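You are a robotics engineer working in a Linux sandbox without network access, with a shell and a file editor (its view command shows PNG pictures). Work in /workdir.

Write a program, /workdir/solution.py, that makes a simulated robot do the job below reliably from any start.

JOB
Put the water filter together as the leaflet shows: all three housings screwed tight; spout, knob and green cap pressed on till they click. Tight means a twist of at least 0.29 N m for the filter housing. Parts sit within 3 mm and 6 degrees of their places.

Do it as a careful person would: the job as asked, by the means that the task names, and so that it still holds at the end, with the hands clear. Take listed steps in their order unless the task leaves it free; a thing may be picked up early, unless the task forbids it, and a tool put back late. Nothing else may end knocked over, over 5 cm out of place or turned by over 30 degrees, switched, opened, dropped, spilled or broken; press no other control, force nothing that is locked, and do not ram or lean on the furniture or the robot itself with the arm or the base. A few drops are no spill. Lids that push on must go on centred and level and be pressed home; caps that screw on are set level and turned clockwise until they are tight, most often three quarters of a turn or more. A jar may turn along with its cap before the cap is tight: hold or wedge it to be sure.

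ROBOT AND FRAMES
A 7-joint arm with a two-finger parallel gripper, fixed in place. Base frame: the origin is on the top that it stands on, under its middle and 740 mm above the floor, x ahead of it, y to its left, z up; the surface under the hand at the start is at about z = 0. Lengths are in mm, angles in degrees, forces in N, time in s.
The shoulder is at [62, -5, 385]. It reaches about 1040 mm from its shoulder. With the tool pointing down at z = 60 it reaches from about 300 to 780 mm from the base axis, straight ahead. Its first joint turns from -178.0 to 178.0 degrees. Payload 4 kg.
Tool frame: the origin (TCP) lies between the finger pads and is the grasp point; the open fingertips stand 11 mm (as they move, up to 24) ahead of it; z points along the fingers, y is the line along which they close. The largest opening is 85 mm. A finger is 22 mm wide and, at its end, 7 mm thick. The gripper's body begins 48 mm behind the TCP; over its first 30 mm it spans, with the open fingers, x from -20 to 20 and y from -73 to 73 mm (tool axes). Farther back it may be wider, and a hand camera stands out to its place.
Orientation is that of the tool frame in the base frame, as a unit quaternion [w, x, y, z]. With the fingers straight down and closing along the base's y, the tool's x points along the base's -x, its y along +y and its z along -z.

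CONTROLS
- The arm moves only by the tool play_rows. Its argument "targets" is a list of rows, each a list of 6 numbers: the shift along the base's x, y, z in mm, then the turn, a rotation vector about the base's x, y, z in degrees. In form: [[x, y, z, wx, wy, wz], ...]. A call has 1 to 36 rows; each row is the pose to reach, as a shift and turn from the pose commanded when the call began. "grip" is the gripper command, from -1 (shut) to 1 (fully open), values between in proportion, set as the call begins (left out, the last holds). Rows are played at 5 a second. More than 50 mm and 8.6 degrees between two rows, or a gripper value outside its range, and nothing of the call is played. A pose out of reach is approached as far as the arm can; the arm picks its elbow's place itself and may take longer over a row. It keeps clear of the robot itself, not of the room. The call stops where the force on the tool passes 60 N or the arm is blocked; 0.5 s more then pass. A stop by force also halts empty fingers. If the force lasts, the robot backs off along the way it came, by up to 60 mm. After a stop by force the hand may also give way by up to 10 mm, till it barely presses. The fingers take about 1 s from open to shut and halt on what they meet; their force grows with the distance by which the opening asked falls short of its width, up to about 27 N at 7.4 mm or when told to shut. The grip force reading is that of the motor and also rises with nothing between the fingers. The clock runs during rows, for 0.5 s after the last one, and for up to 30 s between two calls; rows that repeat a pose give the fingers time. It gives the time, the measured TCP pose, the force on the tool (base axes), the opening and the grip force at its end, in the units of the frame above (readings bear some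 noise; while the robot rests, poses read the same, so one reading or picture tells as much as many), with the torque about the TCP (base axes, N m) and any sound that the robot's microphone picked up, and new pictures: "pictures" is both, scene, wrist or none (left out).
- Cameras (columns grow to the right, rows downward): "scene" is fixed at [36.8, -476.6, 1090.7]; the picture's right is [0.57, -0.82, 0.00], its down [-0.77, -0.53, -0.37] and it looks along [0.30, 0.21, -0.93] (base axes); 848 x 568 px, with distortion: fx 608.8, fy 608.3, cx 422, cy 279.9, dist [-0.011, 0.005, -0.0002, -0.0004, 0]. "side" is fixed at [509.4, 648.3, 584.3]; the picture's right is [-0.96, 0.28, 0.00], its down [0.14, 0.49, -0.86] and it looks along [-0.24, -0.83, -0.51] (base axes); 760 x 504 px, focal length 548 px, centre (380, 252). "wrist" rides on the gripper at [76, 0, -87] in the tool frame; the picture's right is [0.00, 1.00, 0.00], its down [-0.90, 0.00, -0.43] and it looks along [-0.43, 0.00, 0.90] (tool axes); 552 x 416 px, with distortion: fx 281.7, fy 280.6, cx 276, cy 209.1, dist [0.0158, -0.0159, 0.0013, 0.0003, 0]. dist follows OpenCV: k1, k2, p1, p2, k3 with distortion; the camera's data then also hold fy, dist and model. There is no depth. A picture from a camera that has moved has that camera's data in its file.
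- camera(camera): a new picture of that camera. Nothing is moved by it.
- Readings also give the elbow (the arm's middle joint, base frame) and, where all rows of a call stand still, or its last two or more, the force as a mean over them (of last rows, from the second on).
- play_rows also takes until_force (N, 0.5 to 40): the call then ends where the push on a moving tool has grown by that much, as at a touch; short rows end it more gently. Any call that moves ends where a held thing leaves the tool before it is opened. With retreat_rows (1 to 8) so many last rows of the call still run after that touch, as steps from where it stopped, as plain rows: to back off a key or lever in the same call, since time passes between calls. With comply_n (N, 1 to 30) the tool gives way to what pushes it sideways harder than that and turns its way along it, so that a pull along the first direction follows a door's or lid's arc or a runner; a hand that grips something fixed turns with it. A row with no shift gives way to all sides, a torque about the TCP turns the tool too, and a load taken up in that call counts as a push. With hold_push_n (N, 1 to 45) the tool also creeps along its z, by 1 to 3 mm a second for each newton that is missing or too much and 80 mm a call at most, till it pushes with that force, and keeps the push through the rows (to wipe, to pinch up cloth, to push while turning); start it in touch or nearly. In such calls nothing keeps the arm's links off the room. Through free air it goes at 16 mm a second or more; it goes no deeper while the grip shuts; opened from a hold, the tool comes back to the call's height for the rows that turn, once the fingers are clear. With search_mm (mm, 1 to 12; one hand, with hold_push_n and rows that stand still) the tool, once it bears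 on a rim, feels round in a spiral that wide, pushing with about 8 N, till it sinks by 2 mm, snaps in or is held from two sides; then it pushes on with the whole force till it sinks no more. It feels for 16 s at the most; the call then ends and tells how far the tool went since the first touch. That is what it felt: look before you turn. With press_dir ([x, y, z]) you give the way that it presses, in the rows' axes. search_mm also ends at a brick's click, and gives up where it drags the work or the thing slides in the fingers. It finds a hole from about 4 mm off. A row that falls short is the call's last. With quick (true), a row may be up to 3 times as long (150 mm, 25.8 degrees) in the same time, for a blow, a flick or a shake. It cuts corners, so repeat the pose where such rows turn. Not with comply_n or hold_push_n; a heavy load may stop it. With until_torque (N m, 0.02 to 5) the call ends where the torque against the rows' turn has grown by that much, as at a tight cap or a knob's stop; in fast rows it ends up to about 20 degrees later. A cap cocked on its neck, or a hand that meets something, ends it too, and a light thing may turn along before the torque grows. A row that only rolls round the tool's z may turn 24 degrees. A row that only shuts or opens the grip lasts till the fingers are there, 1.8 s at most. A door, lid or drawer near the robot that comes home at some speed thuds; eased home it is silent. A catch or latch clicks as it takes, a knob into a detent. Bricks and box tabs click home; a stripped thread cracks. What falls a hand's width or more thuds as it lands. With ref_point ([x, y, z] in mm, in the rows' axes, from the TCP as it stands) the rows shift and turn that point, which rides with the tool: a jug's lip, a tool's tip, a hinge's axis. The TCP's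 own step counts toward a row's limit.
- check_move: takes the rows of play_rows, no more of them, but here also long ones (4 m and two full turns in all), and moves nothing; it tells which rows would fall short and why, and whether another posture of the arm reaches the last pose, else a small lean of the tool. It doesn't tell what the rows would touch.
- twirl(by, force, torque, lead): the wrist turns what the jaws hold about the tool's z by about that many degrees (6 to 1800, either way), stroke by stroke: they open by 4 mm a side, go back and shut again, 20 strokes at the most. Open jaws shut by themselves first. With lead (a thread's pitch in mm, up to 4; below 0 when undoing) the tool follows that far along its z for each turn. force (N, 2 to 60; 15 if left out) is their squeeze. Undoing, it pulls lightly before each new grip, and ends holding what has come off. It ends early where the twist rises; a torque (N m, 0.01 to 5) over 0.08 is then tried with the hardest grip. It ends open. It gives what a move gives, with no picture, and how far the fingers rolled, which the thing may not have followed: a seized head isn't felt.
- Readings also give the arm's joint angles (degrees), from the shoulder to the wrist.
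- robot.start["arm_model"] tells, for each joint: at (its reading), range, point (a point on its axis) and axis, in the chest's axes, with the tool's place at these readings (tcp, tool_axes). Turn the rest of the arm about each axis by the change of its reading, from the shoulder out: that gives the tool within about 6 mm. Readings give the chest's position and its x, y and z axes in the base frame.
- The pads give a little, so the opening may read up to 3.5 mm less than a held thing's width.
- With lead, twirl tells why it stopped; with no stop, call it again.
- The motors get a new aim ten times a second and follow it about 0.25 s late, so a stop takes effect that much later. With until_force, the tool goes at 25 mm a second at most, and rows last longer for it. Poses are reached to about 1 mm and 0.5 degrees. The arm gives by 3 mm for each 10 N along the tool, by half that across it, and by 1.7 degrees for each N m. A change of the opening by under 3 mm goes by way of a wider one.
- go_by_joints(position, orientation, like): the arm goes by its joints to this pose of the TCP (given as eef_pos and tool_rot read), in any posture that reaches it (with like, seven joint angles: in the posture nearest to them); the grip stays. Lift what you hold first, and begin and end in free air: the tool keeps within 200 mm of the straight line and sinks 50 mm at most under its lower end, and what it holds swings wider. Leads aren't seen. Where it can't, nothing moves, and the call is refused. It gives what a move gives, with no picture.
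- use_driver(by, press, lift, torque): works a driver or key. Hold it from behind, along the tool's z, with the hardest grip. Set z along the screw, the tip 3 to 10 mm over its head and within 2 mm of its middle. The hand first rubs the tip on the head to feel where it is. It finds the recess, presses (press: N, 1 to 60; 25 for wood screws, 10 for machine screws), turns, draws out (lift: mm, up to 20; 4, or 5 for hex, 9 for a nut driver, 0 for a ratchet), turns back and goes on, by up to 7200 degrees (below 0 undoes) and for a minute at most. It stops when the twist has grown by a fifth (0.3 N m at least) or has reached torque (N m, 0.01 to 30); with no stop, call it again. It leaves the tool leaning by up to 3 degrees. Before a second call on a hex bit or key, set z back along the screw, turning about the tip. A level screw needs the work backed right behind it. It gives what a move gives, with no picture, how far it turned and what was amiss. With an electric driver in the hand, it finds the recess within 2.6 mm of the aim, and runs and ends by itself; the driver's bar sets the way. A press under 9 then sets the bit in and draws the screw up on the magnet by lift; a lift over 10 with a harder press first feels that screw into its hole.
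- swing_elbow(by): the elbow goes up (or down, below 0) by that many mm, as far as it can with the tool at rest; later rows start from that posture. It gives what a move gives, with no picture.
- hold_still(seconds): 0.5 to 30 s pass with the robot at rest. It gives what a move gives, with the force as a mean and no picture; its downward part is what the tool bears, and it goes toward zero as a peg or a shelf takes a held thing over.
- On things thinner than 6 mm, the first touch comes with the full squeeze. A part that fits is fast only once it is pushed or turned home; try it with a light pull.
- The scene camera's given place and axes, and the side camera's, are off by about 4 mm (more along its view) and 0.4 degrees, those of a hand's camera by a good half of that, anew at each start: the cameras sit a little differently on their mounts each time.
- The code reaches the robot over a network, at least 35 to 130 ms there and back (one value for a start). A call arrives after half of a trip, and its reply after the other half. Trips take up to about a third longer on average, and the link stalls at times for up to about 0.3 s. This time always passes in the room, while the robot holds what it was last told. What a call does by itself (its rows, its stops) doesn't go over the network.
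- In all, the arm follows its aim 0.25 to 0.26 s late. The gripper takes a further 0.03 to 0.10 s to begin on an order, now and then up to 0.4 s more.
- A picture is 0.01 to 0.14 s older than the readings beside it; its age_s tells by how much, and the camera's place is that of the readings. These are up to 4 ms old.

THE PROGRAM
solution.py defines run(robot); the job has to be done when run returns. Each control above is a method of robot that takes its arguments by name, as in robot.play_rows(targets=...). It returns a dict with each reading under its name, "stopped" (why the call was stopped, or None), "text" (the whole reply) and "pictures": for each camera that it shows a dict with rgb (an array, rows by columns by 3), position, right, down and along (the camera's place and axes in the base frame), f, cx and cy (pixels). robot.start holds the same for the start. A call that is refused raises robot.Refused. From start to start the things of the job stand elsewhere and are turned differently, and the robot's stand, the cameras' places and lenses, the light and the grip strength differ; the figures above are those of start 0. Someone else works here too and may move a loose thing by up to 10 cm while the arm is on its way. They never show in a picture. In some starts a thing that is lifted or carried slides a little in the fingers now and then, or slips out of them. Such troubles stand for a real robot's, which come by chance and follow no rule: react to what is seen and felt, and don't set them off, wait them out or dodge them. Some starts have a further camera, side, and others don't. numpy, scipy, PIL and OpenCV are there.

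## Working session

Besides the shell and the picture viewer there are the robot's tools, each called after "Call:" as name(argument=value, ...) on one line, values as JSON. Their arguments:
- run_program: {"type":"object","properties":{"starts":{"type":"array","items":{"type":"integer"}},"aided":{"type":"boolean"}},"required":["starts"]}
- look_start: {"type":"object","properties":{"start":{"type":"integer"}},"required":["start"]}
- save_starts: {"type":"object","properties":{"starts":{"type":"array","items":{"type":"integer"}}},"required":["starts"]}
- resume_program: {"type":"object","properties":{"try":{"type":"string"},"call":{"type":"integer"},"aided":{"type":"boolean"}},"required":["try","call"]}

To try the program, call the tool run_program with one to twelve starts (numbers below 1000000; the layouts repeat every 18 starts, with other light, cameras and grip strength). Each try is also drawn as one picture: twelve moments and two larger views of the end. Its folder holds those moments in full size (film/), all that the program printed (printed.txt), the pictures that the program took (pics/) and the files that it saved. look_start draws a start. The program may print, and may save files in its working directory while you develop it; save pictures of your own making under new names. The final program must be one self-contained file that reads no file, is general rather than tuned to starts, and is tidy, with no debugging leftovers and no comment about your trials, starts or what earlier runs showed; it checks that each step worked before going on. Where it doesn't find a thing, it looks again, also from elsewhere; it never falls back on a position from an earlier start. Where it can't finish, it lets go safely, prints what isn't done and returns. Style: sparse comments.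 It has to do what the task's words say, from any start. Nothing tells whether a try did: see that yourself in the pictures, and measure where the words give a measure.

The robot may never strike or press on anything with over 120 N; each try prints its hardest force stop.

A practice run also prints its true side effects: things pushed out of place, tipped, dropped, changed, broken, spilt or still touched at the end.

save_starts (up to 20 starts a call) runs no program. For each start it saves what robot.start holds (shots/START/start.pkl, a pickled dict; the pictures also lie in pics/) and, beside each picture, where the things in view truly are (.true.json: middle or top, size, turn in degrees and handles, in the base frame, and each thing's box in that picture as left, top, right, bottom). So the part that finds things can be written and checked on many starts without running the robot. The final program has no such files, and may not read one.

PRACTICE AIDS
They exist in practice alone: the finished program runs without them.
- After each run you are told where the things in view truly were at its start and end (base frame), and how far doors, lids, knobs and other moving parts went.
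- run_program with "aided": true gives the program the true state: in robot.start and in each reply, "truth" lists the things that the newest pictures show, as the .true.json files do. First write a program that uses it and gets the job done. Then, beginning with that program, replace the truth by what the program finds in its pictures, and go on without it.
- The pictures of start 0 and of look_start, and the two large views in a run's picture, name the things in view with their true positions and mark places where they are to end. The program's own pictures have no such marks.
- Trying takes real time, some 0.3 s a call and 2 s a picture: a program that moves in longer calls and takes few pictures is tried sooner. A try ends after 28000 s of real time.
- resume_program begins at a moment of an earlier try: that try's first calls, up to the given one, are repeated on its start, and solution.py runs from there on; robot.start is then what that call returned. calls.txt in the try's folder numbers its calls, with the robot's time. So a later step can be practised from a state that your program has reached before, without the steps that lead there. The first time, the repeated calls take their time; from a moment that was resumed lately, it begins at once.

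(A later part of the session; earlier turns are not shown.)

```bash
cd /workdir && cat src/90_job.py
```

```text
# ---------------------------------------------------------------- handling the parts

YAWS = np.arange(0, 360, 10)
NO_GOOD = 1e4
Grasp = collections.namedtuple('Grasp', 'cost T posture opening hold')


class Handler(Looker):
    """Picks parts up, carries them and puts them down."""

    def ease(self, poses, width, opening, rise, but):
        """What it costs to work at each of the tool poses, coming from rise above them, and the postures there."""
        scene, arm = self.scene, self.arm
        cost, postures = np.full(len(poses), NO_GOOD), np.zeros((len(poses), 7))
        tilt = np.degrees(np.arccos(np.clip(-poses[:, 2, 2], -1, 1)))
        good = (tilt < 56) & (np.abs(poses[:, 2, 1]) < 0.2)
        good[good] = room_to_spare(hand_spheres(width), poses[good], scene.floors()) > 0.3
        poses, solids = poses[good], scene.solids(but) + ROBOT_BODY
        if not len(poses):
            return cost, postures
        low, spare = arm.solve(poses)
        high, spare_high = arm.solve(shift(z=rise) @ poses, low)
        spare = np.minimum(spare, spare_high)
        room, free = (np.min([room_to_spare(hand_spheres(gap, care), shift(z=up) @ poses, solids)
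                              for gap, up in states], 0)
                      for care, states in ((0.3, [(width, 0), (opening, 0), (opening, rise / 3)]),
                                           (1.0, [(opening, 4), (opening, rise)])))
        links = np.minimum(*(arm.room(q, scene.solids(but)) for q in (low, high)))
        free = np.minimum(free, links)
        cost[good] = (tilt[good] + 60 * np.abs(poses[:, 2, 1]) + 2 * np.maximum(15 - spare, 0)
                      + 0.02 * np.abs(low - self.joints).max(1)
                      + 8 * np.maximum(2.5 - room, 0) + 8 * np.maximum(6 - free, 0) + 0.2 * np.maximum(25 - free, 0)
                      + NO_GOOD * ((spare < 0) | (np.minimum(room, links) < 0.4)))
        postures[good] = low
        return cost, postures

    def plan_grasp(self, part, goals, entry):
        """The best grasp on a part with which it can also be put at one of the goals, if there is any."""
        kind, best = part.kind, Grasp(NO_GOOD / 2, None, None, None, None)
        upright = max(lean_of(part.T), lean_of(goals[0])) < 8
        pitches = np.arange(-45, 46, 7.5) if upright else np.arange(-180, 180, 7.5)
        sides, spins = ((0, 180, 90, 270), [0]) if kind is SPOUT else ([0], YAWS)
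        turns = np.array([pointing(side, pitch) for side in sides for pitch in pitches])
        spins = np.array([turn(Z, spin) for spin in spins])
        for rank, (height, depth, *across) in enumerate(kind.grips):
            if best.cost <= 20 * rank:
                break
            tools = np.concatenate([shift(z=height) @ turns @ shift(x, 0, depth - fingertip(kind.width))
                                    for x in np.outer(across, [1, -1]).ravel().tolist() or [0]])
            tools = tools[room_to_spare(hand_spheres(kind.width + 4, 0.3), tools, kind.blocks) > 0.5]
            there = self.ease((goals[:, None] @ tools).reshape(-1, 4, 4), kind.width, kind.width + 8, entry + 25, part)
            there = there[0].reshape(len(goals), -1).min(0) + 20 * rank
            if kind is SPOUT:
                there += 60 * (tools[:, 0, 0] > 0.5)  # The arch would hide the foot from the camera.
            tools, there = tools[there < NO_GOOD / 2], there[there < NO_GOOD / 2]
            poses = (part.T @ spins[:, None] @ tools).reshape(-1, 4, 4)
            for extra, spread in ((0, 16), (25, 8)):
                if len(tools) and best.cost > extra + there.min():
                    cost, postures = self.ease(poses, kind.width, kind.width + spread, 60, part)
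                    cost += np.tile(there, len(spins)) + extra
                    k = cost.argmin()
                    if cost[k] < best.cost:
                        best = Grasp(cost[k], poses[k], postures[k], kind.width + spread, inv(tools[k % len(tools)]))
        return None if best.T is None else best

    def above(self, T, posture, height):
        T = shift(z=height) @ T
        self.go(T, self.arm.solve(T, posture)[0][0])

    def gripping(self, kind):
        return max(kind.width - 6, self.opening + 0.3) < self.gap < kind.width + 4

    def take_hold(self, part, grasp):
        kind, scene = part.kind, self.scene
        self.grip(grasp.opening)
        top = apply(part.T, kind.points)[:, 2].max()
        self.above(grasp.T, grasp.posture, top + 22 - apply(grasp.T, Z * fingertip(grasp.opening))[2])
        view = self.picture()
        fit = Fit([view], kind, part.T, (3, 3, 0, 0, 0, 3 * (lean_of(part.T) % 175 > 20)), scene.screens(part),
                  shift(*part.middle), (10, 6, 3, 2))
        self.debug('hover', part, fit, [view])
        if fit.score < 0.4:
            part.lost = True
            raise Trouble(f'the {kind.name} is not where it was')
        T = fit.T @ inv(part.T) @ grasp.T
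        part.T = fit.T
        self.line(shift(z=self.aim[2, 3] - T[2, 3]) @ T)
        part.lost = True
        if self.touch(shift(z=3) @ T, 6, 5):
            raise Trouble(f'the fingers met something beside the {kind.name}')
        self.settle(T)
        flat = kind is RING and room_to_spare(hand_spheres(kind.width), T, scene.floors())[0] < 2.5
        if flat:  # Only fingertips that touch the floor catch it, and a hard squeeze would pop it out.
            self.grip(kind.width + 5)
            self.lower(T, 3, 5, 0.6)
        self.grip(kind.width - SQ if flat else 0)
        self.say('shut')
        if not self.gripping(kind):
            self.grip(grasp.opening)
            raise Trouble(f'the {kind.name} was missed')
        self.held, self.hold, part.lost = part, grasp.hold, False

    def draw_out(self):
        """Draws the held part out from under whatever overhangs it."""
        solids, spheres = self.scene.solids(self.held), self.spheres() * [1, 1, 1, 1, 0]

        def room(d, spheres):
            poses = [shift(*d + up * Z) @ self.aim for up in (15, 30, 45)] + [shift(*d / 2 + 8 * Z) @ self.aim]
            return room_to_spare(spheres, poses, solids).min()

        if lean_of(self.held.T) > 45 and room(np.zeros(3), spheres[-len(self.held.kind.points):]) < -3:
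            self.touch(shift(*max(circle(45, 3, 16), key=lambda d: room(d, spheres))) @ self.aim, 6, 4)

    def pick(self, part, grasp):
        self.take_hold(part, grasp)
        self.draw_out()
        if BASE_BLOCKS[0].at(self.scene.base).distance(part.middle * [1, 1, 0]) > 0:
            return self.rise(45, 15)
        if self.touch(shift(z=110 if part.kind is HOUSING else 45) @ self.aim, 9, 4):
            self.line(grasp.T, 5)
            self.release()
            part.lost = True
            raise Trouble(f'the {part.kind.name} is stuck on the base')

    def measure_hold(self, view):
        """Sees whether the part has slid in the fingers, and takes note of it. Tells whether it has."""
        kind, T = self.held.kind, self.pose @ self.hold
        if not self.gripping(kind):
            raise Trouble(f'the {kind.name} slipped out of the fingers')
        pads = self.pose @ shift(z=fingertip(kind.width) - 8)
        offsets = grid((-14, 14.1), (-14, 24.1), 2).reshape(-1, 3) @ pads[:3, [0, 2, 1]].T
        squat = kind in (CAP, KNOB, STOPPER)  # Their lean does not show, and pressing rights it.
        leeway = (2, 0.4, 1) if squat else (2, 0.4, 1, 3, 4) if kind is RING else (3, 0.4, 3, 0.5, 3)
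        fits = []
        for angle in [0] if squat else np.arange(-30, 31, 3):
            turned = pads @ turn(Y, angle) @ inv(pads) @ T
            like = likeness([view], kind, turned, offsets, ()) - 0.004 * np.linalg.norm(offsets, axis=1)
            fits += [Fit([view], kind, guess, leeway, axes=pads, reaches=(12, 8, 5, 3, 2))
                     for guess in (turned, shift(*offsets[like.argmax()]) @ turned)]
        slid = max(fits, key=lambda fit: fit.score + 0.3 * likeness([view], kind, fit.T, np.zeros((1, 3)), ())[0]
                   - 0.002 * angle_between(fit.T[:3, 2], T[:3, 2])
                   - 0.012 * np.linalg.norm(apply(fit.T @ inv(T), pads[:3, 3]) - pads[:3, 3]))
        same = Fit([view], kind, T, (0.3, 0.3, 0.3, 0.2, 0.2), axes=pads, reaches=(3, 2))
        self.debug('held', self.held, slid, [view], f'same {same.score:.2f}')
        way = np.linalg.norm(apply(slid.T - T, kind.points), axis=1).max()
        if slid.score < same.score + 0.12 or way < (1.2 if kind is RING else 2.5):
            return False
        self.hold = inv(self.pose) @ slid.T
        self.say(f'SLID {np.round((slid.T - T)[:3, 3], 1)}')
        return True

    def carry(self, goals, height, slack=0):
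        """Brings the held part over one of the goals. Gives the tool pose that puts it there, and a view."""
        part, kind = self.held, self.held.kind
        for _ in range(4):
            poses = goals @ inv(self.hold)
            cost, postures = self.ease(shift(z=slack) @ poses, kind.width, kind.width + 8, height - slack, part)
            if cost.min() > NO_GOOD / 2:
                raise NoWay(f'the {kind.name} is held awkwardly')
            self.above(poses[cost.argmin()], postures[cost.argmin()], height)
            view = self.picture()
            if not self.measure_hold(view):
                return poses[cost.argmin()], view
        raise Trouble(f'the {kind.name} keeps sliding in the fingers')

    def lower(self, T, force, beyond, step):
        """Lowers the tool until it pushes with that force. Gives its height over T."""
        self.touch(shift(z=T[2, 3] - beyond - self.aim[2, 3]) @ self.aim, force, step)
        self.say(f'lowered {force}: {np.round((self.pose - T)[:3, 3], 1)}')
        return self.pose[2, 3] - T[2, 3]

    def lead_in(self, T, entry):
        """Lowers the held part onto a peg or into a hole, feeling for it if need be. Tells whether it went in."""
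        self.settle(shift(z=entry + 4) @ T)
        height = self.lower(T, 3, 1, 1.2)
        if 0.55 * entry < height < entry + 3.5:
            self.play([self.aim] * 8, hold_push_n=8, search_mm=4, press_dir=[0, 0, -1])
            self.aim = self.pose
            height = self.pose[2, 3] - T[2, 3]
            self.say(f'felt: {np.round((self.pose - T)[:3, 3], 1)}')
        return height < 0.55 * entry

    def release(self):
        part, self.held = self.held, None
        part.T = self.pose @ self.hold
        self.grip(part.kind.width + 8)
        if part.kind is SPOUT:
            self.line(self.aim @ shift(z=-60), 20)
        else:
            self.rise(45)

    def rests(self, part, *turns, away=None):
        """Poses at a free spot for a part turned in these ways."""
        kind = part.kind
        if kind is SPOUT and lean_of(turns[0]) < 1:
            return np.array([shift(*self.scene.stand[:3, 3]) @ turn(Z, yaw) for yaw in YAWS])
        spot = shift(*self.scene.free_spot(part, self.arm.foot, away))
        return np.array([spot @ turn(Z, yaw) @ grounded(kind, T, Z * kind.height / 2) for T in turns for yaw in YAWS])

    def beds(self, part):
        """Poses on its side at a free spot, from which a part is easily stood up."""
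        kind = part.kind
        goals = self.rests(part, *(turn(X if kind is SPOUT else Y, lean) for lean in (90, -90)), away=part)
        tools = np.array([shift(z=kind.height / 2) @ pointing(side, 45) @ shift(z=-fingertip(kind.width))
                          for side in (0, 90, 180, 270)])
        cost = self.ease((goals[:, None] @ tools).reshape(-1, 4, 4), kind.width, kind.width + 16, 60, part)[0]
        cost = cost.reshape(len(goals), -1).min(1)
        return goals[cost < cost.min() + 15]

    def set_down(self, goals):
        part = self.held
        T, _ = self.carry(goals, 38, 12)
        if part.kind is SPOUT and lean_of(goals[0]) < 1:
            if not self.lead_in(T, 20):
                self.rise(25)
                raise Trouble('the spout did not go onto its stand')
        else:
            self.lower(T, 3, 6, 2)
        self.release()
        part.upset = True
        self.inspect(part)

    def move(self, part, goals):
        """Puts a loose part at one of the goals. Tells whether there was a way to."""
        grasp = self.plan_grasp(part, goals, 15)
        if grasp:
            self.say(f'MOVE {part.kind.name} from lean {lean_of(part.T):.0f} to {lean_of(goals[0]):.0f} cost {grasp.cost:.0f}')
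            self.pick(part, grasp)
            self.set_down(goals)
        return grasp is not None

    def drag(self, part):
        """Draws a part a little way toward more room, with the shut fingertips on it. Tells whether there was a way."""
        scene, kind = self.scene, part.kind
        ways = circle(45, 0, 24)
        spot = scene.on_floor(part.middle[None])
        way = ways[sum(scene.crowding(spot + s * ways, part, self.arm.foot) for s in (0.3, 0.6, 1)).argmin()]
        thickness = kind.width if 50 < lean_of(part.T) < 130 else kind.height
        top = part.middle + Z * thickness / 2
        poses = np.array([shift(*top) @ pointing(yaw, tilt) @ shift(-7 * np.sign(tilt), 0, -fingertip(0) - 2)
                          for yaw in YAWS for tilt in range(-45, 46, 15)])
        cost, postures = self.ease(poses, 0, 0, 60, part)
        cost += self.ease(shift(*way) @ poses, 0, 0, 45, part)[0]
        if cost.min() > NO_GOOD / 2 or top[2] > 70:
            return False
        self.say(f'DRAG {kind.name} {np.round(way)} cost {cost.min():.0f}')
        self.grip(0)
        self.above(poses[cost.argmin()], postures[cost.argmin()], 50)
        part.lost = part.upset = True
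        self.lower(poses[cost.argmin()], 3, 25, 1.5)
        start = self.aim
        self.touch(shift(*way - 1.5 * Z * (kind is not RING)) @ self.aim, 12, 3)
        part.T = shift(*(self.aim - start)[:2, 3]) @ part.T
        self.rise(50)
        return True

    def rearrange(self, part):
        """Stands a part up, or lays it where that is easier, or clears the room around it."""
        moves = [(part, self.rests(part, HERE)), (part, self.beds(part))]
        moves += [(other, self.rests(other, HERE, away=part)) for other in self.scene.neighbours(part)
                  if other.kind not in (RING, SPOUT)]
        if not any(self.move(*move) for move in moves) and not self.drag(part):
            part.lost = True
            raise Trouble(f'the {part.kind.name} is out of reach')

    def put_aside(self):
        """Puts the held part down upright, or else as it is held."""
        part = self.held
        try:
            self.set_down(self.rests(part, HERE))
        except NoWay:
            self.set_down(self.rests(part, self.aim @ self.hold))


# ---------------------------------------------------------------- the job

class Seat:
    """Where a part's foot is put on the base, from how far above that it is led in, and how far it sinks afterwards."""

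    def __init__(self, kind, x, y, z, entry, push=0, clicks=False, sink=0):
        self.kind, self.place, self.entry = kind, shift(x, y, z), entry
        self.push, self.clicks, self.sink = push, clicks, sink

    def goals(self, base):
        return np.array([base @ self.place @ turn(Z, yaw) for yaw in ([0] if self.kind is SPOUT else YAWS)])

    def home(self, base):
        return base @ self.place @ shift(z=-self.sink)

    def perches(self, base):
        """Poses in which a part may have stuck on its way home; a ring may hang on the rim of its neck."""
        if self.kind is RING:
            return [self.home(base) @ turn(Z, yaw) @ shift(27) @ turn(Y, 14) @ shift(-25) for yaw in range(0, 360, 45)]
        return [shift(z=up) @ self.home(base) for up in (4, 8)]


SEATS = [Seat(CAP, -65, -44, DECK, 9, 17, True), Seat(KNOB, 122, -36, DECK, 10, 17, True),
         *(Seat(RING, *neck, DECK + 6.5, 6, sink=6.5) for neck in NECKS),
         *(Seat(kind, *neck, DECK, 18, 10) for kind, neck in zip(CARTRIDGES, NECKS)),
         *(Seat(STOPPER, *neck, 125.3, 7, 12) for neck in NECKS),
         *(Seat(HOUSING, *neck, 52, 90, 4, sink=7.5) for neck in NECKS),
         Seat(SPOUT, 126, 30, DECK, 18, 17, True)]


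def upright_over(T, yaw):
    """The tool pose in which a housing at T is screwed."""
    height, depth = HOUSING.grips[0]
    return shift(*T[:3, 3]) @ shift(z=height) @ pointing(yaw) @ shift(z=depth - fingertip(HOUSING.width))


class Fitter(Handler):
    """Fits the parts in the leaflet's order."""

    def open_seats(self):
        taken = [part.seat for part in self.scene.parts] if self.scene else []
        return [seat for seat in SEATS if seat not in taken]

    def base_has_moved(self, seat, view):
        scene = self.scene
        fit = Fit([view], BASE, scene.base, (3, 3, 0, 0, 0, 1.5), scene.screens(BASE), reaches=(10, 6, 3, 2))
        self.debug('base', None, fit, [view])
        return fit.seen > 0.12 and (fit.score < 0.5 or np.linalg.norm(apply(fit.T - scene.base, seat.place[:3, 3])) > 2)

    def press(self, seat, T, force):
        """Presses the held part down. Gives the tool's height over T.

        A cap or knob that slides in the fingers before it clicks is let go and pressed with their shut tips.
        """
        height = self.lower(T, force, 14, 0.6)
        if seat.kind in (CAP, KNOB) and 'snap' not in self.sounds:
            self.release()
            self.grip(0)
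            edge = -np.clip(200 * self.aim[2, 0], -10, 10)
            top = apply(seat.home(self.scene.base), Z * seat.kind.height)
            T = shift(*top - apply(self.aim, (edge, 0, fingertip(0)))) @ self.aim
            self.line(shift(z=10) @ T, 10)
            self.lower(T, 25, 16, 0.8)
            self.rise(45)
        return height

    def press_on(self, seat, T):
        """Leads the held part in and presses it home. Tells whether that worked."""
        self.sounds.clear()
        if not self.lead_in(T, seat.entry):
            return False
        height = self.press(seat, T, seat.push)
        return 'snap' in self.sounds if seat.clicks else -5 < height < 0.55 * seat.entry

    def set_on_neck(self, T):
        """Lowers a housing over its cartridge. Tells whether it came down onto the neck."""
        if self.touch(shift(z=12) @ T, 4, 3):
            return False
        self.settle(shift(z=7) @ T)
        return self.lower(T, 4, 6, 1) < 4.5

    def screw_down(self, part, seat):
        """Screws a housing that stands on its neck tight."""
        self.held = None
        part.T, part.lost, part.upset = self.scene.base @ seat.place, True, True
        self.grip(HOUSING.width + 12)
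        T = upright_over(part.T, heading(-self.aim[:3, 0]))
        self.line(T, 10)
        self.settle(T)
        for _ in range(4):
            self.twirl(part, by=720, torque=0.4, lead=3)
            if self.stopped:
                break
        tight = 'torque asked for' in self.stopped
        if tight and part.turned < 600:  # Tight too soon: it is cocked.
            self.twirl(part, by=-part.turned - 180, lead=-3)
            tight, part.turned = False, 0
        self.grip(HOUSING.width + 12)
        self.rise(45)
        if not tight:
            raise Trouble('a housing did not come tight')

    def twirl(self, part, **options):
        self.note(self.robot.twirl(force=25, **options))
        self.aim = self.pose
        part.turned += self.reply['fingers rolled']
        self.say(f'twirl: {np.round(self.pose[:3, 3], 1)} {self.reply.get("fingers rolled")} q4 {self.joints[3]}')

    def insert(self, seat):
        """Puts the held part on its seat."""
        part, kind, scene = self.held, seat.kind, self.scene
        part.turned = 0
        for attempt in range(3):
            T, view = self.carry(seat.goals(scene.base), seat.entry + 20, 4 * (kind is RING))
            if attempt == 1 or self.base_has_moved(seat, view):
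                self.measure_base(seat.place[0, 3] / 2)
                T, view = self.carry(seat.goals(scene.base), seat.entry + 20, 4 * (kind is RING))
            if kind is RING:
                self.settle(shift(z=seat.entry + 4) @ T)
                self.lower(T, 3, 0, 1.5)
                return
            if self.set_on_neck(T) if kind is HOUSING else self.press_on(seat, T):
                return
            if not self.held:
                part.lost = part.upset = True
                break
            self.rise(T[2, 3] + seat.entry + 20 - self.aim[2, 3], 15)
        self.review()
        raise Trouble(f'the {kind.name} did not go on')

    def finish(self, part, seat):
        """Screws the part tight or lets go of it, and sees that it sits right."""
        kind, scene = part.kind, self.scene
        self.sounds.clear()
        if kind is HOUSING:
            self.screw_down(part, seat)
        elif self.held:
            self.release()
        part.T, part.seat, part.lost, part.upset = seat.home(scene.base), seat, False, False
        views = self.measure_base(seat.place[0, 3] / 2) if kind is HOUSING else [self.picture()]
        sits = self.sits(part, views) or self.sits(part, self.look_round(part.middle, 230, 0.6))
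        if 'pop' in self.sounds or not sits:
            part.seat, part.lost, part.upset = None, True, True
            raise Trouble(f'the {kind.name} does not sit right')
        if not self.open_seats():
            self.review()

    def sits(self, part, views):
        kind, screens = part.kind, self.scene.screens(part)
        leeway = (1, 1, 1, 2, 2, 0) if kind is RING else (1, 1, 2, 0, 0, 3 * (kind is SPOUT))
        fit = Fit(views, kind, part.T, leeway, screens)
        self.debug('seated', part, fit, views)
        if kind is RING and any(Fit(views, kind, T, leeway, screens).score > fit.score
                                for T in part.seat.perches(self.scene.base)):
            self.say('COCKED')
            return False
        off = inv(part.T) @ fit.T
        return fit.score > 0.4 and np.linalg.norm(off[:3, 3]) < 2.7 and np.linalg.norm(rotvec(off[:3, :3])) < 5

    def on_seat(self, part):
        """The seat that a loose part is at, if any."""
        return next((seat for seat in self.open_seats() if seat.kind is part.kind and np.linalg.norm(
            (self.scene.base @ seat.place)[:2, 3] - part.middle[:2]) < 20), None)

    def look_for(self, part):
        """Finds a lost part, which may have stayed on its seat or on its stand."""
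        scene, seat = self.scene, self.on_seat(part)
        self.grip(85)
        if seat:
            part.T = seat.home(scene.base)
            if self.inspect(part, seat.perches(scene.base)):
                return
        elif part.kind is SPOUT:
            last, part.T = part.T, scene.stand
            if self.inspect(part):
                return
            part.T, part.upset = last, True
        self.find_again(part)

    def elbow_room(self, shifts):
        """How far the elbow can still bend over the nearest housing, with the base shifted by each of the shifts."""
        poses = [shift(*d) @ upright_over(seat.home(self.scene.base), 0)
                 for d in shifts for seat in SEATS if seat.kind is HOUSING]
        return self.arm.high[3] - self.arm.solve(poses)[0][:, 3].reshape(len(shifts), -1).max(1)

    def slide_base(self):
        """Slides the base outward by its middle neck, so that the hand can stand upright on every housing."""
        scene = self.scene
        self.measure_base()
        footprint = apply(scene.base, grid((-155, 156), (-65, 86), 10, 10).reshape(-1, 3))

        def meets(d, solids):
            return any(solid.distance(footprint + d).min() < min(8, solid.distance(footprint).min() - 1)
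                       for solid in solids)

        shifts = grid((-100, 101), (-100, 101), 4).reshape(-1, 3)
        shifts = sorted(shifts[self.elbow_room(shifts) > 2.4], key=np.linalg.norm)
        d = next((d for d in shifts if not meets(d, scene.fixtures(BASE))), None)
        if d is None:
            raise Hopeless('the base stands too near the robot')
        for part in scene.parts:
            if meets(d, part.solids()):
                scene.base = shift(*d) @ scene.base
                goals = self.rests(part, HERE)
                scene.base = shift(*-d) @ scene.base
                if not self.move(part, goals):
                    raise Trouble(f'the {part.kind.name} is in the way of the base')
                return
        self.drag_base(d)

    def drag_base(self, d):
        scene = self.scene
        neck = Part(NECK, scene.base @ shift(*NECKS[1], DECK))
        grasp = self.plan_grasp(neck, np.array([neck.T]), 15)
        if not grasp:
            raise Hopeless('the base cannot be gripped')
        self.say(f'SLIDE {d} cost {grasp.cost:.0f} {np.round(grasp.posture)} tilt {lean_of(grasp.T):.0f} {self.arm.room(self.arm.solve(shift(*d) @ grasp.T, grasp.posture)[0], scene.solids())}')
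        self.take_hold(neck, grasp)
        self.touch(shift(*d + 8 * unit(d)) @ self.aim, 35, 3)  # The arm gives under the friction.
        self.say(f'slid {np.round((self.pose - grasp.T)[:3, 3], 1)}')
        scene.move_base(shift(*(self.pose - grasp.T)[:2, 3]) @ scene.base)
        self.release()
        self.measure_base()

    def advance(self, seat):
        """Fits a part to the seat, or else does something toward that."""
        scene = self.scene
        for part in scene.parts:
            if part.lost:
                return self.look_for(part)
        if seat is SEATS[0] and self.elbow_room([np.zeros(3)])[0] < 1.3:
            return self.slide_base()
        goals = seat.goals(scene.base)
        loose = [part for part in scene.parts if part.kind is seat.kind and not part.seat]
        part = loose[0]
        if len(loose) > 1:
            part = min(loose, key=lambda part: -NO_GOOD * (self.on_seat(part) is seat)
                       + (self.plan_grasp(part, goals, seat.entry) or [NO_GOOD])[0])
        if part.kind in (KNOB, STOPPER, SPOUT) and not part.upset and not self.inspect(part):
            raise Trouble(f'the {part.kind.name} is not where it was')
        if part.kind is SPOUT and lean_of(part.T) < 20 and part.T[2, 3] < DECK / 2:
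            scene.stand = part.T
        off = inv(scene.base @ seat.place) @ part.T
        on = lean_of(off) < 8 and np.linalg.norm(off[:2, 3]) < 4 and off[2, 3] < 4.5
        if on and part.kind is RING:
            return self.finish(part, seat)
        if lean_of(part.T) < 50 and (grasp := self.plan_grasp(part, goals, seat.entry)):
            if on:
                self.take_hold(part, grasp)
                if part.kind is SPOUT:
                    self.line(part.T @ turn(Z, -heading(off[:3, 0])) @ inv(self.hold), 8)
                self.sounds.clear()
                self.press(seat, self.aim, seat.push)
            else:
                self.pick(part, grasp)
                self.insert(seat)
            return self.finish(part, seat)
        self.rearrange(part)

    def recover(self):
        """Gets the hand free and empty."""
        part = self.held
        if part and self.gripping(part.kind) and 'left the tool' not in self.stopped:
            return self.put_aside()
        if part:
            part.T, part.lost, part.upset, self.held = self.pose @ self.hold, True, True, None
            self.note(self.robot.hold_still(seconds=2))
        self.aim = self.pose
        self.rise(max(0, min(80, 190 - self.aim[2, 3])))

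    def work(self):
        troubled, tries = False, collections.Counter()
        while seats := self.open_seats():
            tries[seats[0]] += 1
            if tries[seats[0]] > 30:
                raise Hopeless(f'the {seats[0].kind.name} could not be fitted')
            try:
                if troubled:
                    self.recover()
                troubled = False
                if self.scene and self.scene.parts:
                    self.advance(seats[0])
                else:
                    self.survey()
            except (Trouble, self.robot.Refused) as trouble:
                print(f'Trying again, as {trouble}.')
                troubled = True

    def let_go(self):
        """Puts down what is held, at worst straight below the hand."""
        for _ in range(2):
            with contextlib.suppress(Trouble, self.robot.Refused):
                return self.recover()
        with contextlib.suppress(Trouble, self.robot.Refused):
            if self.held:
                self.touch(shift(z=-self.aim[2, 3]) @ self.aim, 4, 4)
                self.release()

    def withdraw(self):
        with contextlib.suppress(Trouble, self.robot.Refused):
            if self.scene and self.scene.base is not None:
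                self.look(apply(self.scene.base, Z * DECK), 450)


def run(robot):
    fitter = Fitter(robot)
    try:
        fitter.work()
    except Hopeless as reason:
        fitter.let_go()
        print(f'Giving up, as {reason}. Not fitted:', ', '.join(seat.kind.name for seat in fitter.open_seats()))
    else:
        print('The water filter is put together.')
    fitter.withdraw()
```

```bash
cd /workdir && cat src/10_head.py src/20_arm.py src/30_motion.py src/40_room.py
```

```text
"""Puts the water filter together as its leaflet shows. Lengths in mm, angles in degrees."""
import collections
import contextlib
import copy
import re

import cv2
import numpy as np
from scipy.spatial.transform import Rotation

X, Y, Z = np.eye(3)
HERE = np.eye(4)


class Trouble(Exception):
    """A step that did not work."""


class NoWay(Trouble):
    """The arm cannot get there."""


class Hopeless(Exception):
    """Something that another try will not mend."""


# ---------------------------------------------------------------- poses

def unit(v):
    return v / np.maximum(np.linalg.norm(v, axis=-1, keepdims=True), 1e-9)


def shift(x=0.0, y=0.0, z=0.0):
    T = np.eye(4)
    T[:3, 3] = x, y, z
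    return T


def turn(axis, angle=1.0):
    T = np.eye(4)
    T[:3, :3] = Rotation.from_rotvec(np.asarray(axis, float) * angle, degrees=True).as_matrix()
    return T


def apply(T, points):
    return np.asarray(points, float) @ T[:3, :3].T + T[:3, 3]


def inv(T):
    return np.linalg.inv(T)


def rotvec(R):
    return Rotation.from_matrix(R).as_rotvec(degrees=True)


def wrap(angle):
    return (angle + 180) % 360 - 180


def heading(v):
    return np.degrees(np.arctan2(v[..., 1], v[..., 0]))


def angle_between(a, b):
    return np.degrees(np.arccos(np.clip(unit(a) @ unit(b), -1, 1)))


def lean_of(T):
    return angle_between(T[:3, 2], Z)


def pointing(yaw, tilt=0.0):
    """Tool pointing down, its camera behind it as seen along yaw, the fingers tilted forward."""
    return turn(Z, yaw) @ turn(Y, 180 - tilt)


def between(A, B, step=45.0, step_angle=8.0):
    """Poses on the straight way from A to B, without A."""
    d, w = B[:3, 3] - A[:3, 3], rotvec(B[:3, :3] @ A[:3, :3].T)
    n = int(max(np.linalg.norm(d) / step, np.linalg.norm(w) / step_angle)) + 1
    return [shift(*(A[:3, 3] + d * s)) @ turn(w, s) @ shift(*-A[:3, 3]) @ A for s in np.arange(1, n + 1) / n]


# ---------------------------------------------------------------- the arm and what is in its way

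class Solid:
    """A box, or an upright cylinder if only a radius and a height are given."""

    def __init__(self, T, low, high):
        low, high = np.array(low, float), np.array(high, float)
        self.round = len(low) == 2
        middle = (0, 0, (low[1] + high[1]) / 2) if self.round else (low + high) / 2
        self.half = np.array([high[0], (high[1] - low[1]) / 2]) if self.round else (high - low) / 2
        self.T, self.reach = T @ shift(*middle), np.linalg.norm(self.half)

    def at(self, T):
        solid = copy.copy(self)
        solid.T = T @ self.T
        return solid

    def distance(self, points):
        p = (points - self.T[:3, 3]) @ self.T[:3, :3]
        if self.round:
            p = np.stack([np.hypot(p[..., 0], p[..., 1]), p[..., 2]], -1)
        d = np.abs(p) - self.half
        return np.linalg.norm(np.maximum(d, 0), axis=-1) + np.minimum(d.max(-1), 0)

    def hides(self, points, eye):
        p = (points - self.T[:3, 3]) @ self.T[:3, :3]
        d = (eye - self.T[:3, 3]) @ self.T[:3, :3] - p + 1e-7
        half = self.half[[0, 0, 1]] if self.round else self.half
        a, b = (-half - p) / d, (half - p) / d
        enter, leave = np.maximum(np.minimum(a, b).max(-1), 0), np.minimum(np.maximum(a, b).min(-1), 1)
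        if not self.round:
            return enter < leave
        p, d = p[..., :2], d[..., :2]
        nearest = np.clip(-(p * d).sum(-1) / (d * d).sum(-1), enter, leave)
        return (enter < leave) & (np.linalg.norm(p + nearest[..., None] * d, axis=-1) < half[0])


def circle(radius, z=0.0, n=48):
    a = np.arange(n) * 2 * np.pi / n
    return np.stack([radius * np.cos(a), radius * np.sin(a), np.full(n, float(z))], 1)


def post(T, radius, low, high):
    return Solid(T, (0, low), (radius, high))


ROBOT_BODY = [Solid(np.eye(4), (-97, -134, 0), (123, 222, 100)), post(shift(60), 52, 100, 440),
              post(shift(-62, 174), 45, 100, 1100)]


def fingertip(gap):
    """How far the fingertips stand ahead of the TCP at this opening."""
    return np.sqrt(57.2 ** 2 - (gap / 2 - 4.9) ** 2) - 32.6


def hand_spheres(gap, care=1.0):
    """The hand as rows of x, y, z, radius and the room to spare that is wanted there."""
    tip, inner = fingertip(gap), gap / 2
    rows = [(0, y, -70, 22, 4) for y in (-22, 0, 22)]
    rows += [(0, 0, z, 42, 8) for z in (-115, -150, -190, -230, -270)]
    rows += [(55, y, -149, 22, 8) for y in (-30, 0, 30)]
    rows += [(82, 0, -98, 22, 6), (55, 0, -110, 10, 6), (-42, 0, -92, 20, 6), (-42, 0, -108, 20, 6)]
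    for side in (-1, 1):
        rows += [(x, side * (inner + r), tip - back, r, 0) for x in (-7.5, 0, 7.5)
                 for back, r in ((3.5, 3.5), (12, 4), (21, 4.5), (31, 5))]
        for x in (-8, 8):
            rows += [(x, side * (inner + 17), tip - 48, 13, 3), (x, side * (inner / 2 + 39), -58, 13, 4),
                     (x, side * 60, -78, 13, 4)]
    return np.array(rows, float) * [1, 1, 1, 1, care]


def hand_solids(T, gap):
    """What of the hand may hide things from its camera."""
    tip, inner = fingertip(gap), gap / 2
    solids = [Solid(T, (-22, -45, -100), (24, 45, -53))]
    for side in (T, T @ turn(Z, 180)):
        solids += [Solid(side, (-12, inner - 0.3, tip - 40), (12, inner + 8.5, tip - 0.5)),
                   Solid(side, (-16, inner + 7, tip - 50), (16, inner + 14, tip - 23)),
                   Solid(side, (-21, inner - 1, tip - 62), (21, inner + 25, tip - 40)),
                   Solid(side, (-21, inner / 2 + 5, -70), (21, inner / 2 + 52, tip - 52))]
    return solids


def room_to_spare(spheres, poses, solids):
    """The least distance, for each pose, of spheres that ride with it from the solids."""
    poses = np.reshape(poses, (-1, 4, 4))
    points = np.einsum('nij,kj->nki', poses[:, :3, :3], spheres[:, :3]) + poses[:, None, :3, 3]
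    return least_distance(points, spheres[:, 3] + spheres[:, 4], solids)


def least_distance(points, radii, solids):
    least = np.full(len(points), 60.0)
    middle = points.mean(1)
    reach = (np.linalg.norm(points - middle[:, None], axis=-1) + radii).max(1)
    for solid in solids:
        near = solid.distance(middle) - reach < least
        if near.any():
            least[near] = np.minimum(least[near], (solid.distance(points[near]) - radii).min(1))
    return least


class Arm:
    """Kinematics, for many postures at once."""
    SPARE = np.array([10, 10, 10, 1.5, 10, 8, 22])

    def __init__(self, start):
        model = start['arm_model']
        chest = shift(*start['chest position'])
        chest[:3, :3] = np.transpose(start['chest axes'])
        self.at = np.array(model['at'])
        self.low, self.high = np.transpose(model['range']) + [self.SPARE, -self.SPARE]
        self.points = apply(chest, model['point'])
        self.axes = unit(np.array(model['axis']) @ chest[:3, :3].T)
        tool = shift(*model['tcp'])
        tool[:3, :3] = Rotation.from_matrix(np.transpose(model['tool_axes'])).as_matrix()
        self.tool = chest @ tool
        self.foot = np.append(self.points[0, :2], self.points[1, 2])
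        self.upper, self.fore = np.linalg.norm(self.points[[3, 5]] - self.points[[1, 3]], axis=1)
        self.hand = np.linalg.norm(self.tool[:3, 3] - self.points[5])

    def forward(self, q):
        """Tool poses, and the joints' points and axes."""
        q = np.radians(np.atleast_2d(q) - self.at)
        R, t = np.tile(np.eye(3), (len(q), 1, 1)), np.zeros((len(q), 3))
        points, axes = [], []
        for k, (point, axis) in enumerate(zip(self.points, self.axes)):
            points.append(R @ point + t)
            axes.append(R @ axis)
            K = np.cross(np.eye(3), axis)
            R = R @ (np.eye(3) + np.sin(q[:, k, None, None]) * K + (1 - np.cos(q[:, k, None, None])) * (K @ K))
            t = points[-1] - R @ point
        T = np.tile(np.eye(4), (len(q), 1, 1))
        T[:, :3, :3], T[:, :3, 3] = R @ self.tool[:3, :3], R @ self.tool[:3, 3] + t
        return T, np.stack(points, 1), np.stack(axes, 1)

    def elbow_up(self, T):
        """Postures near those that reach the poses with the elbow straight up."""
        wrist = T[:, :3, 3] - self.hand * T[:, :3, 2] - self.foot
        a, b = self.upper, self.fore
        d = np.clip(np.linalg.norm(wrist, axis=1), a - b + 1, a + b - 1)
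        q = np.zeros((len(T), 7))
        q[:, 0] = np.arctan2(wrist[:, 1], wrist[:, 0])
        q[:, 1] = np.arctan2(np.hypot(wrist[:, 0], wrist[:, 1]), wrist[:, 2]) \
            - np.arccos((a * a + d * d - b * b) / (2 * a * d))
        q[:, 3] = np.pi - np.arccos((a * a + b * b - d * d) / (2 * a * b))
        forearm = Rotation.from_euler('ZY', np.c_[q[:, 0], q[:, 1] + q[:, 3]]).as_matrix()
        local = forearm.transpose(0, 2, 1) @ T[:, :3, :3]
        q[:, 5] = np.arctan2(local[:, 0, 2], local[:, 2, 2])
        roll = Rotation.from_euler('y', -q[:, 5]).as_matrix() @ local
        q[:, 6] = np.arctan2(roll[:, 1, 0], -roll[:, 0, 0])
        return np.degrees(q)

    def solve(self, T, seed=None):
        """Joint angles for the poses, and how many degrees they keep from their ends (below 0: no good)."""
        T = np.reshape(T, (-1, 4, 4))
        q = self.elbow_up(T) if seed is None else np.array(np.broadcast_to(seed, (len(T), 7)), float)
        for _ in range(9):
            now, points, axes = self.forward(q)
            error = np.c_[(T[:, :3, 3] - now[:, :3, 3]) / 300,
                          np.cross(now[:, :3, :3], T[:, :3, :3], axis=1).sum(2) / 2]
            J = np.concatenate([np.cross(axes, now[:, None, :3, 3] - points) / 300, axes], 2)
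            step = J @ np.linalg.solve(J.transpose(0, 2, 1) @ J + 2e-3 * np.eye(6), error[..., None])
            q += np.degrees(np.clip(step[..., 0], -0.4, 0.4))
        if seed is None:
            q = wrap(q)
        spare = np.minimum(q - self.low, self.high - q).min(1)
        return q, np.where((np.linalg.norm(error, axis=1) < 0.006) & (q[:, 3] > 14), spare, -99)

    def room(self, q, solids):
        """Room to spare for the links."""
        _, points, _ = self.forward(q)
        shoulder, elbow, wrist = points[:, 1], points[:, 3], points[:, 5]
        chain = [shoulder + (elbow - shoulder) * s for s in (0.5, 0.75, 1)]
        chain += [elbow + (wrist - elbow) * s for s in (0.25, 0.5, 0.75, 1)]
        return least_distance(np.stack(chain, 1), np.array([70, 75, 85, 70, 60, 60, 68]), solids)

# ---------------------------------------------------------------- moving

class Mover:
    """Keeps track of the commanded pose and of what was heard, and finds ways through free air."""

    def __init__(self, robot):
        self.robot = robot
        self.arm = Arm(robot.start)
        self.sounds = []
        self.dice = np.random.default_rng(0)
        self.bias = np.zeros(3)
        self.note(robot.start)
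        self.aim = self.pose
        self.opening = self.gap

    def note(self, reply):
        self.reply = reply
        self.stopped = reply['stopped'] or ('out of reach' if 'out of reach' in reply['text'] else '')
        w, *v = reply['tool_rot']
        self.pose = shift(*reply['eef_pos'] - self.bias)
        self.pose[:3, :3] = Rotation.from_quat([*v, w]).as_matrix()
        self.joints = np.array(reply['joint angles'], float)
        self.force = np.array(reply.get('mean force', reply['ft_force']), float)
        self.gap = reply['finger_gap']
        self.sounds += re.findall(r'snap|click|pop|crack|thud', str(reply.get('heard', '')))

    def play(self, poses, opening=None, **options):
        """One call. Tells whether all of its rows were played."""
        rows = [[*(T[:3, 3] - self.aim[:3, 3]), *rotvec(T[:3, :3] @ self.aim[:3, :3].T)] for T in poses]
        if opening is not None:
            self.opening = float(np.clip(opening, 0, 85))
            options['grip'] = self.opening / 42.5 - 1
        self.note(self.robot.play_rows(targets=np.round(rows, 3).tolist(), pictures='none', **options))
        if "row's line" in self.stopped:
            way = np.array([T for A, B in zip([self.aim] + poses, poses) for T in between(A, B, 0.2, 1)])
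            self.aim = way[np.linalg.norm(way[:, :3, 3] - self.pose[:3, 3], axis=1).argmin()]
        else:
            self.aim = self.pose if self.stopped else poses[-1]
        if 'left the tool' in self.stopped:
            raise Trouble('a part slipped out of the fingers')
        return not self.stopped

    def follow(self, poses, **options):
        for first in range(0, len(poses), 30):
            if not self.play(poses[first:first + 30], **options):
                raise Trouble(f'a move ended early: {self.stopped}')

    def line(self, T, step=30.0, **options):
        self.follow(between(self.aim, T, step), **options)

    def rise(self, height, step=20.0):
        self.line(shift(z=height) @ self.aim, step)

    def grip(self, opening):
        self.play([self.aim] * 2, opening)

    def touch(self, T, force, step):
        """Goes toward T until the push has grown by force. Tells whether it did."""
        poses = between(self.aim, T, step, 2)
        return not all(self.play(poses[k:k + 36], until_force=force) for k in range(0, len(poses), 36))

    def settle(self, T, within=0.5):
        """Circles in on T, so that no joint is left sticking short of it."""
        spiral = [shift(*r * np.array([np.cos(a), np.sin(a), 0.4 * np.sin(a / 2)])) @ T
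                  for a, r in zip(np.arange(8) * np.pi / 2, np.linspace(1.3, 0.2, 8))]
        for _ in range(4):
            if np.linalg.norm((self.pose - T)[:2, 3]) < within and np.linalg.norm(self.aim - T) < 0.01:
                return
            self.follow(between(self.aim, T, 4, 2) + spiral + [T])

    def swing(self, T, posture):
        x, y, z, w = Rotation.from_matrix(T[:3, :3]).as_quat()
        try:
            self.note(self.robot.go_by_joints(position=(T[:3, 3] + self.bias).tolist(),
                                              orientation=[w, x, y, z], like=posture.tolist()))
        except self.robot.Refused:
            poses = [self.aim]
            for via in [*self.arm.forward(joint_way([self.joints, posture], 8))[0][:-1], T]:
                poses += between(poses[-1], via)
            return self.follow(poses[1:])
        self.aim = self.pose if self.stopped else T
        if self.stopped:
            raise Trouble(f'a move ended early: {self.stopped}')

    def routes(self, goal, posture):
        """Postures to pass on the way to the goal, straight or over a height, the shortest route first."""
        arm = self.arm
        begin = arm.solve(self.aim, self.joints)[0][0]
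        raised = []
        for T, q in ((self.aim, begin), (goal, posture)):
            ups, spare = arm.solve([shift(z=height) @ T for height in (35, 80, 150)], q)
            raised.append([[]] + [[up] for up in ups[spare > -1]])
        middles = [[]]
        for lean, bend in ((30, 112), (16, 105), (8, 100), (22, 88), (0, 118)):
            over = [np.clip([q[0], lean, 0, bend, 0, 180 - lean - bend, q[6] + q[4] * np.cos(np.radians(q[5]))],
                            arm.low, arm.high) for q in (begin, posture)]
            middles += [over, [(over[0] + over[1]) / 2]]
        return sorted((np.array([begin, *a, *middle, *b, posture]) for a in raised[0] for b in raised[1]
                       for middle in middles), key=lambda q: (np.abs(np.diff(q, axis=0)).max(1) + 15).sum())

    def plan(self, goal, posture, spheres, solids):
        """The first route that keeps clear, or else the best one, bent until it does."""
        arm, routes = self.arm, self.routes(goal, posture)

        def room(q):
            return np.minimum(room_to_spare(spheres, arm.forward(q)[0], solids + ROBOT_BODY), arm.room(q, solids))

        def lack(route):
            way = joint_way(route, 2)
            at = arm.forward(way)[0][:, :3, 3]
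            wanted = np.minimum(*(end - 1 + 0.1 * np.linalg.norm(at - T[:3, 3], axis=1)
                                  for end, T in zip(ends, (self.aim, goal))))
            lacks = np.maximum(np.minimum(wanted, 20) - room(way), 0)
            return lacks.max() + lacks.sum() / 20

        ends, lacks = room(routes[0][[0, -1]]), []
        for route in routes:
            lacks.append(lack(route))
            if lacks[-1] == 0:
                return route
        best, least = routes[np.argmin(lacks)], min(lacks)
        for _ in range(250):
            if least < 2:
                break
            route, k = best.copy(), self.dice.integers(1, len(best))
            if len(best) < 7 and (k == len(best) - 1 or self.dice.random() < 0.2):
                route = np.insert(best, k, (best[k - 1] + best[k]) / 2, 0)
            k = min(k, len(route) - 2)
            route[k] = np.clip(route[k] + self.dice.normal(0, 1, 7) * self.dice.uniform(2, 12), arm.low, arm.high)
            if route[k, 3] > 14 and (less := lack(route)) < least - 0.2:
                best, least = route, less
        if least > 9:
            raise NoWay('there is no free way')
        return best

    def travel(self, goal, posture, spheres, solids):
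        stops = joint_way(self.plan(goal, posture, spheres, solids), [70, 40, 90, 60, 400, 90, 400])
        for q in stops[:-1]:
            self.swing(self.arm.forward(q)[0][0], q)
        self.swing(goal, posture)


def joint_way(postures, step):
    """Postures on the straight joint moves from one to the next, without the first."""
    counts = (np.abs(np.diff(postures, axis=0)) / step).max(1).astype(int) + 1
    return np.vstack([np.linspace(a, b, n + 1)[1:] for a, b, n in zip(postures, postures[1:], counts)])



# ---------------------------------------------------------------- the counter

def furniture(F):
    """What stands around the work, in the frame of the ring rack: x toward the back wall."""
    return {
        'counter': Solid(F, (-2000, -2000, -100), (2000, 2000, 0)),
        'back wall': Solid(F, (478, -2000, 0), (600, 2000, 2000)),
        'side wall': Solid(F, (-2000, -1200, 0), (2000, -1025, 2000)),
        'towel': Solid(F, (-800, -1200, 50), (-190, -935, 450)),
        'shelf': Solid(F, (225, -2000, 700), (600, 2000, 2000)),
        'leaflet': Solid(F @ shift(273) @ turn(Y, 27.5), (0, -548, 0), (6, -116, 306)),
        'easel': Solid(F, (380, -548, 0), (480, -116, 200)),
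        'easel foot': Solid(F, (280, -548, 0), (480, -116, 6)),
        'first jar': post(F @ shift(171, -907), 24, 0, 91),
        'front jars': Solid(F, (219, -945, 0), (415, -885, 91)),
        'back jars': Solid(F, (146, -1030, 0), (415, -945, 91)),
        'green tray': Solid(F, (258, 92, 0), (480, 375, 30)),
        'yellow cloth': Solid(F, (270, 120, 0), (480, 345, 80)),
        'white tray': Solid(F, (-25, 135, 0), (250, 362, 55)),
    }
```

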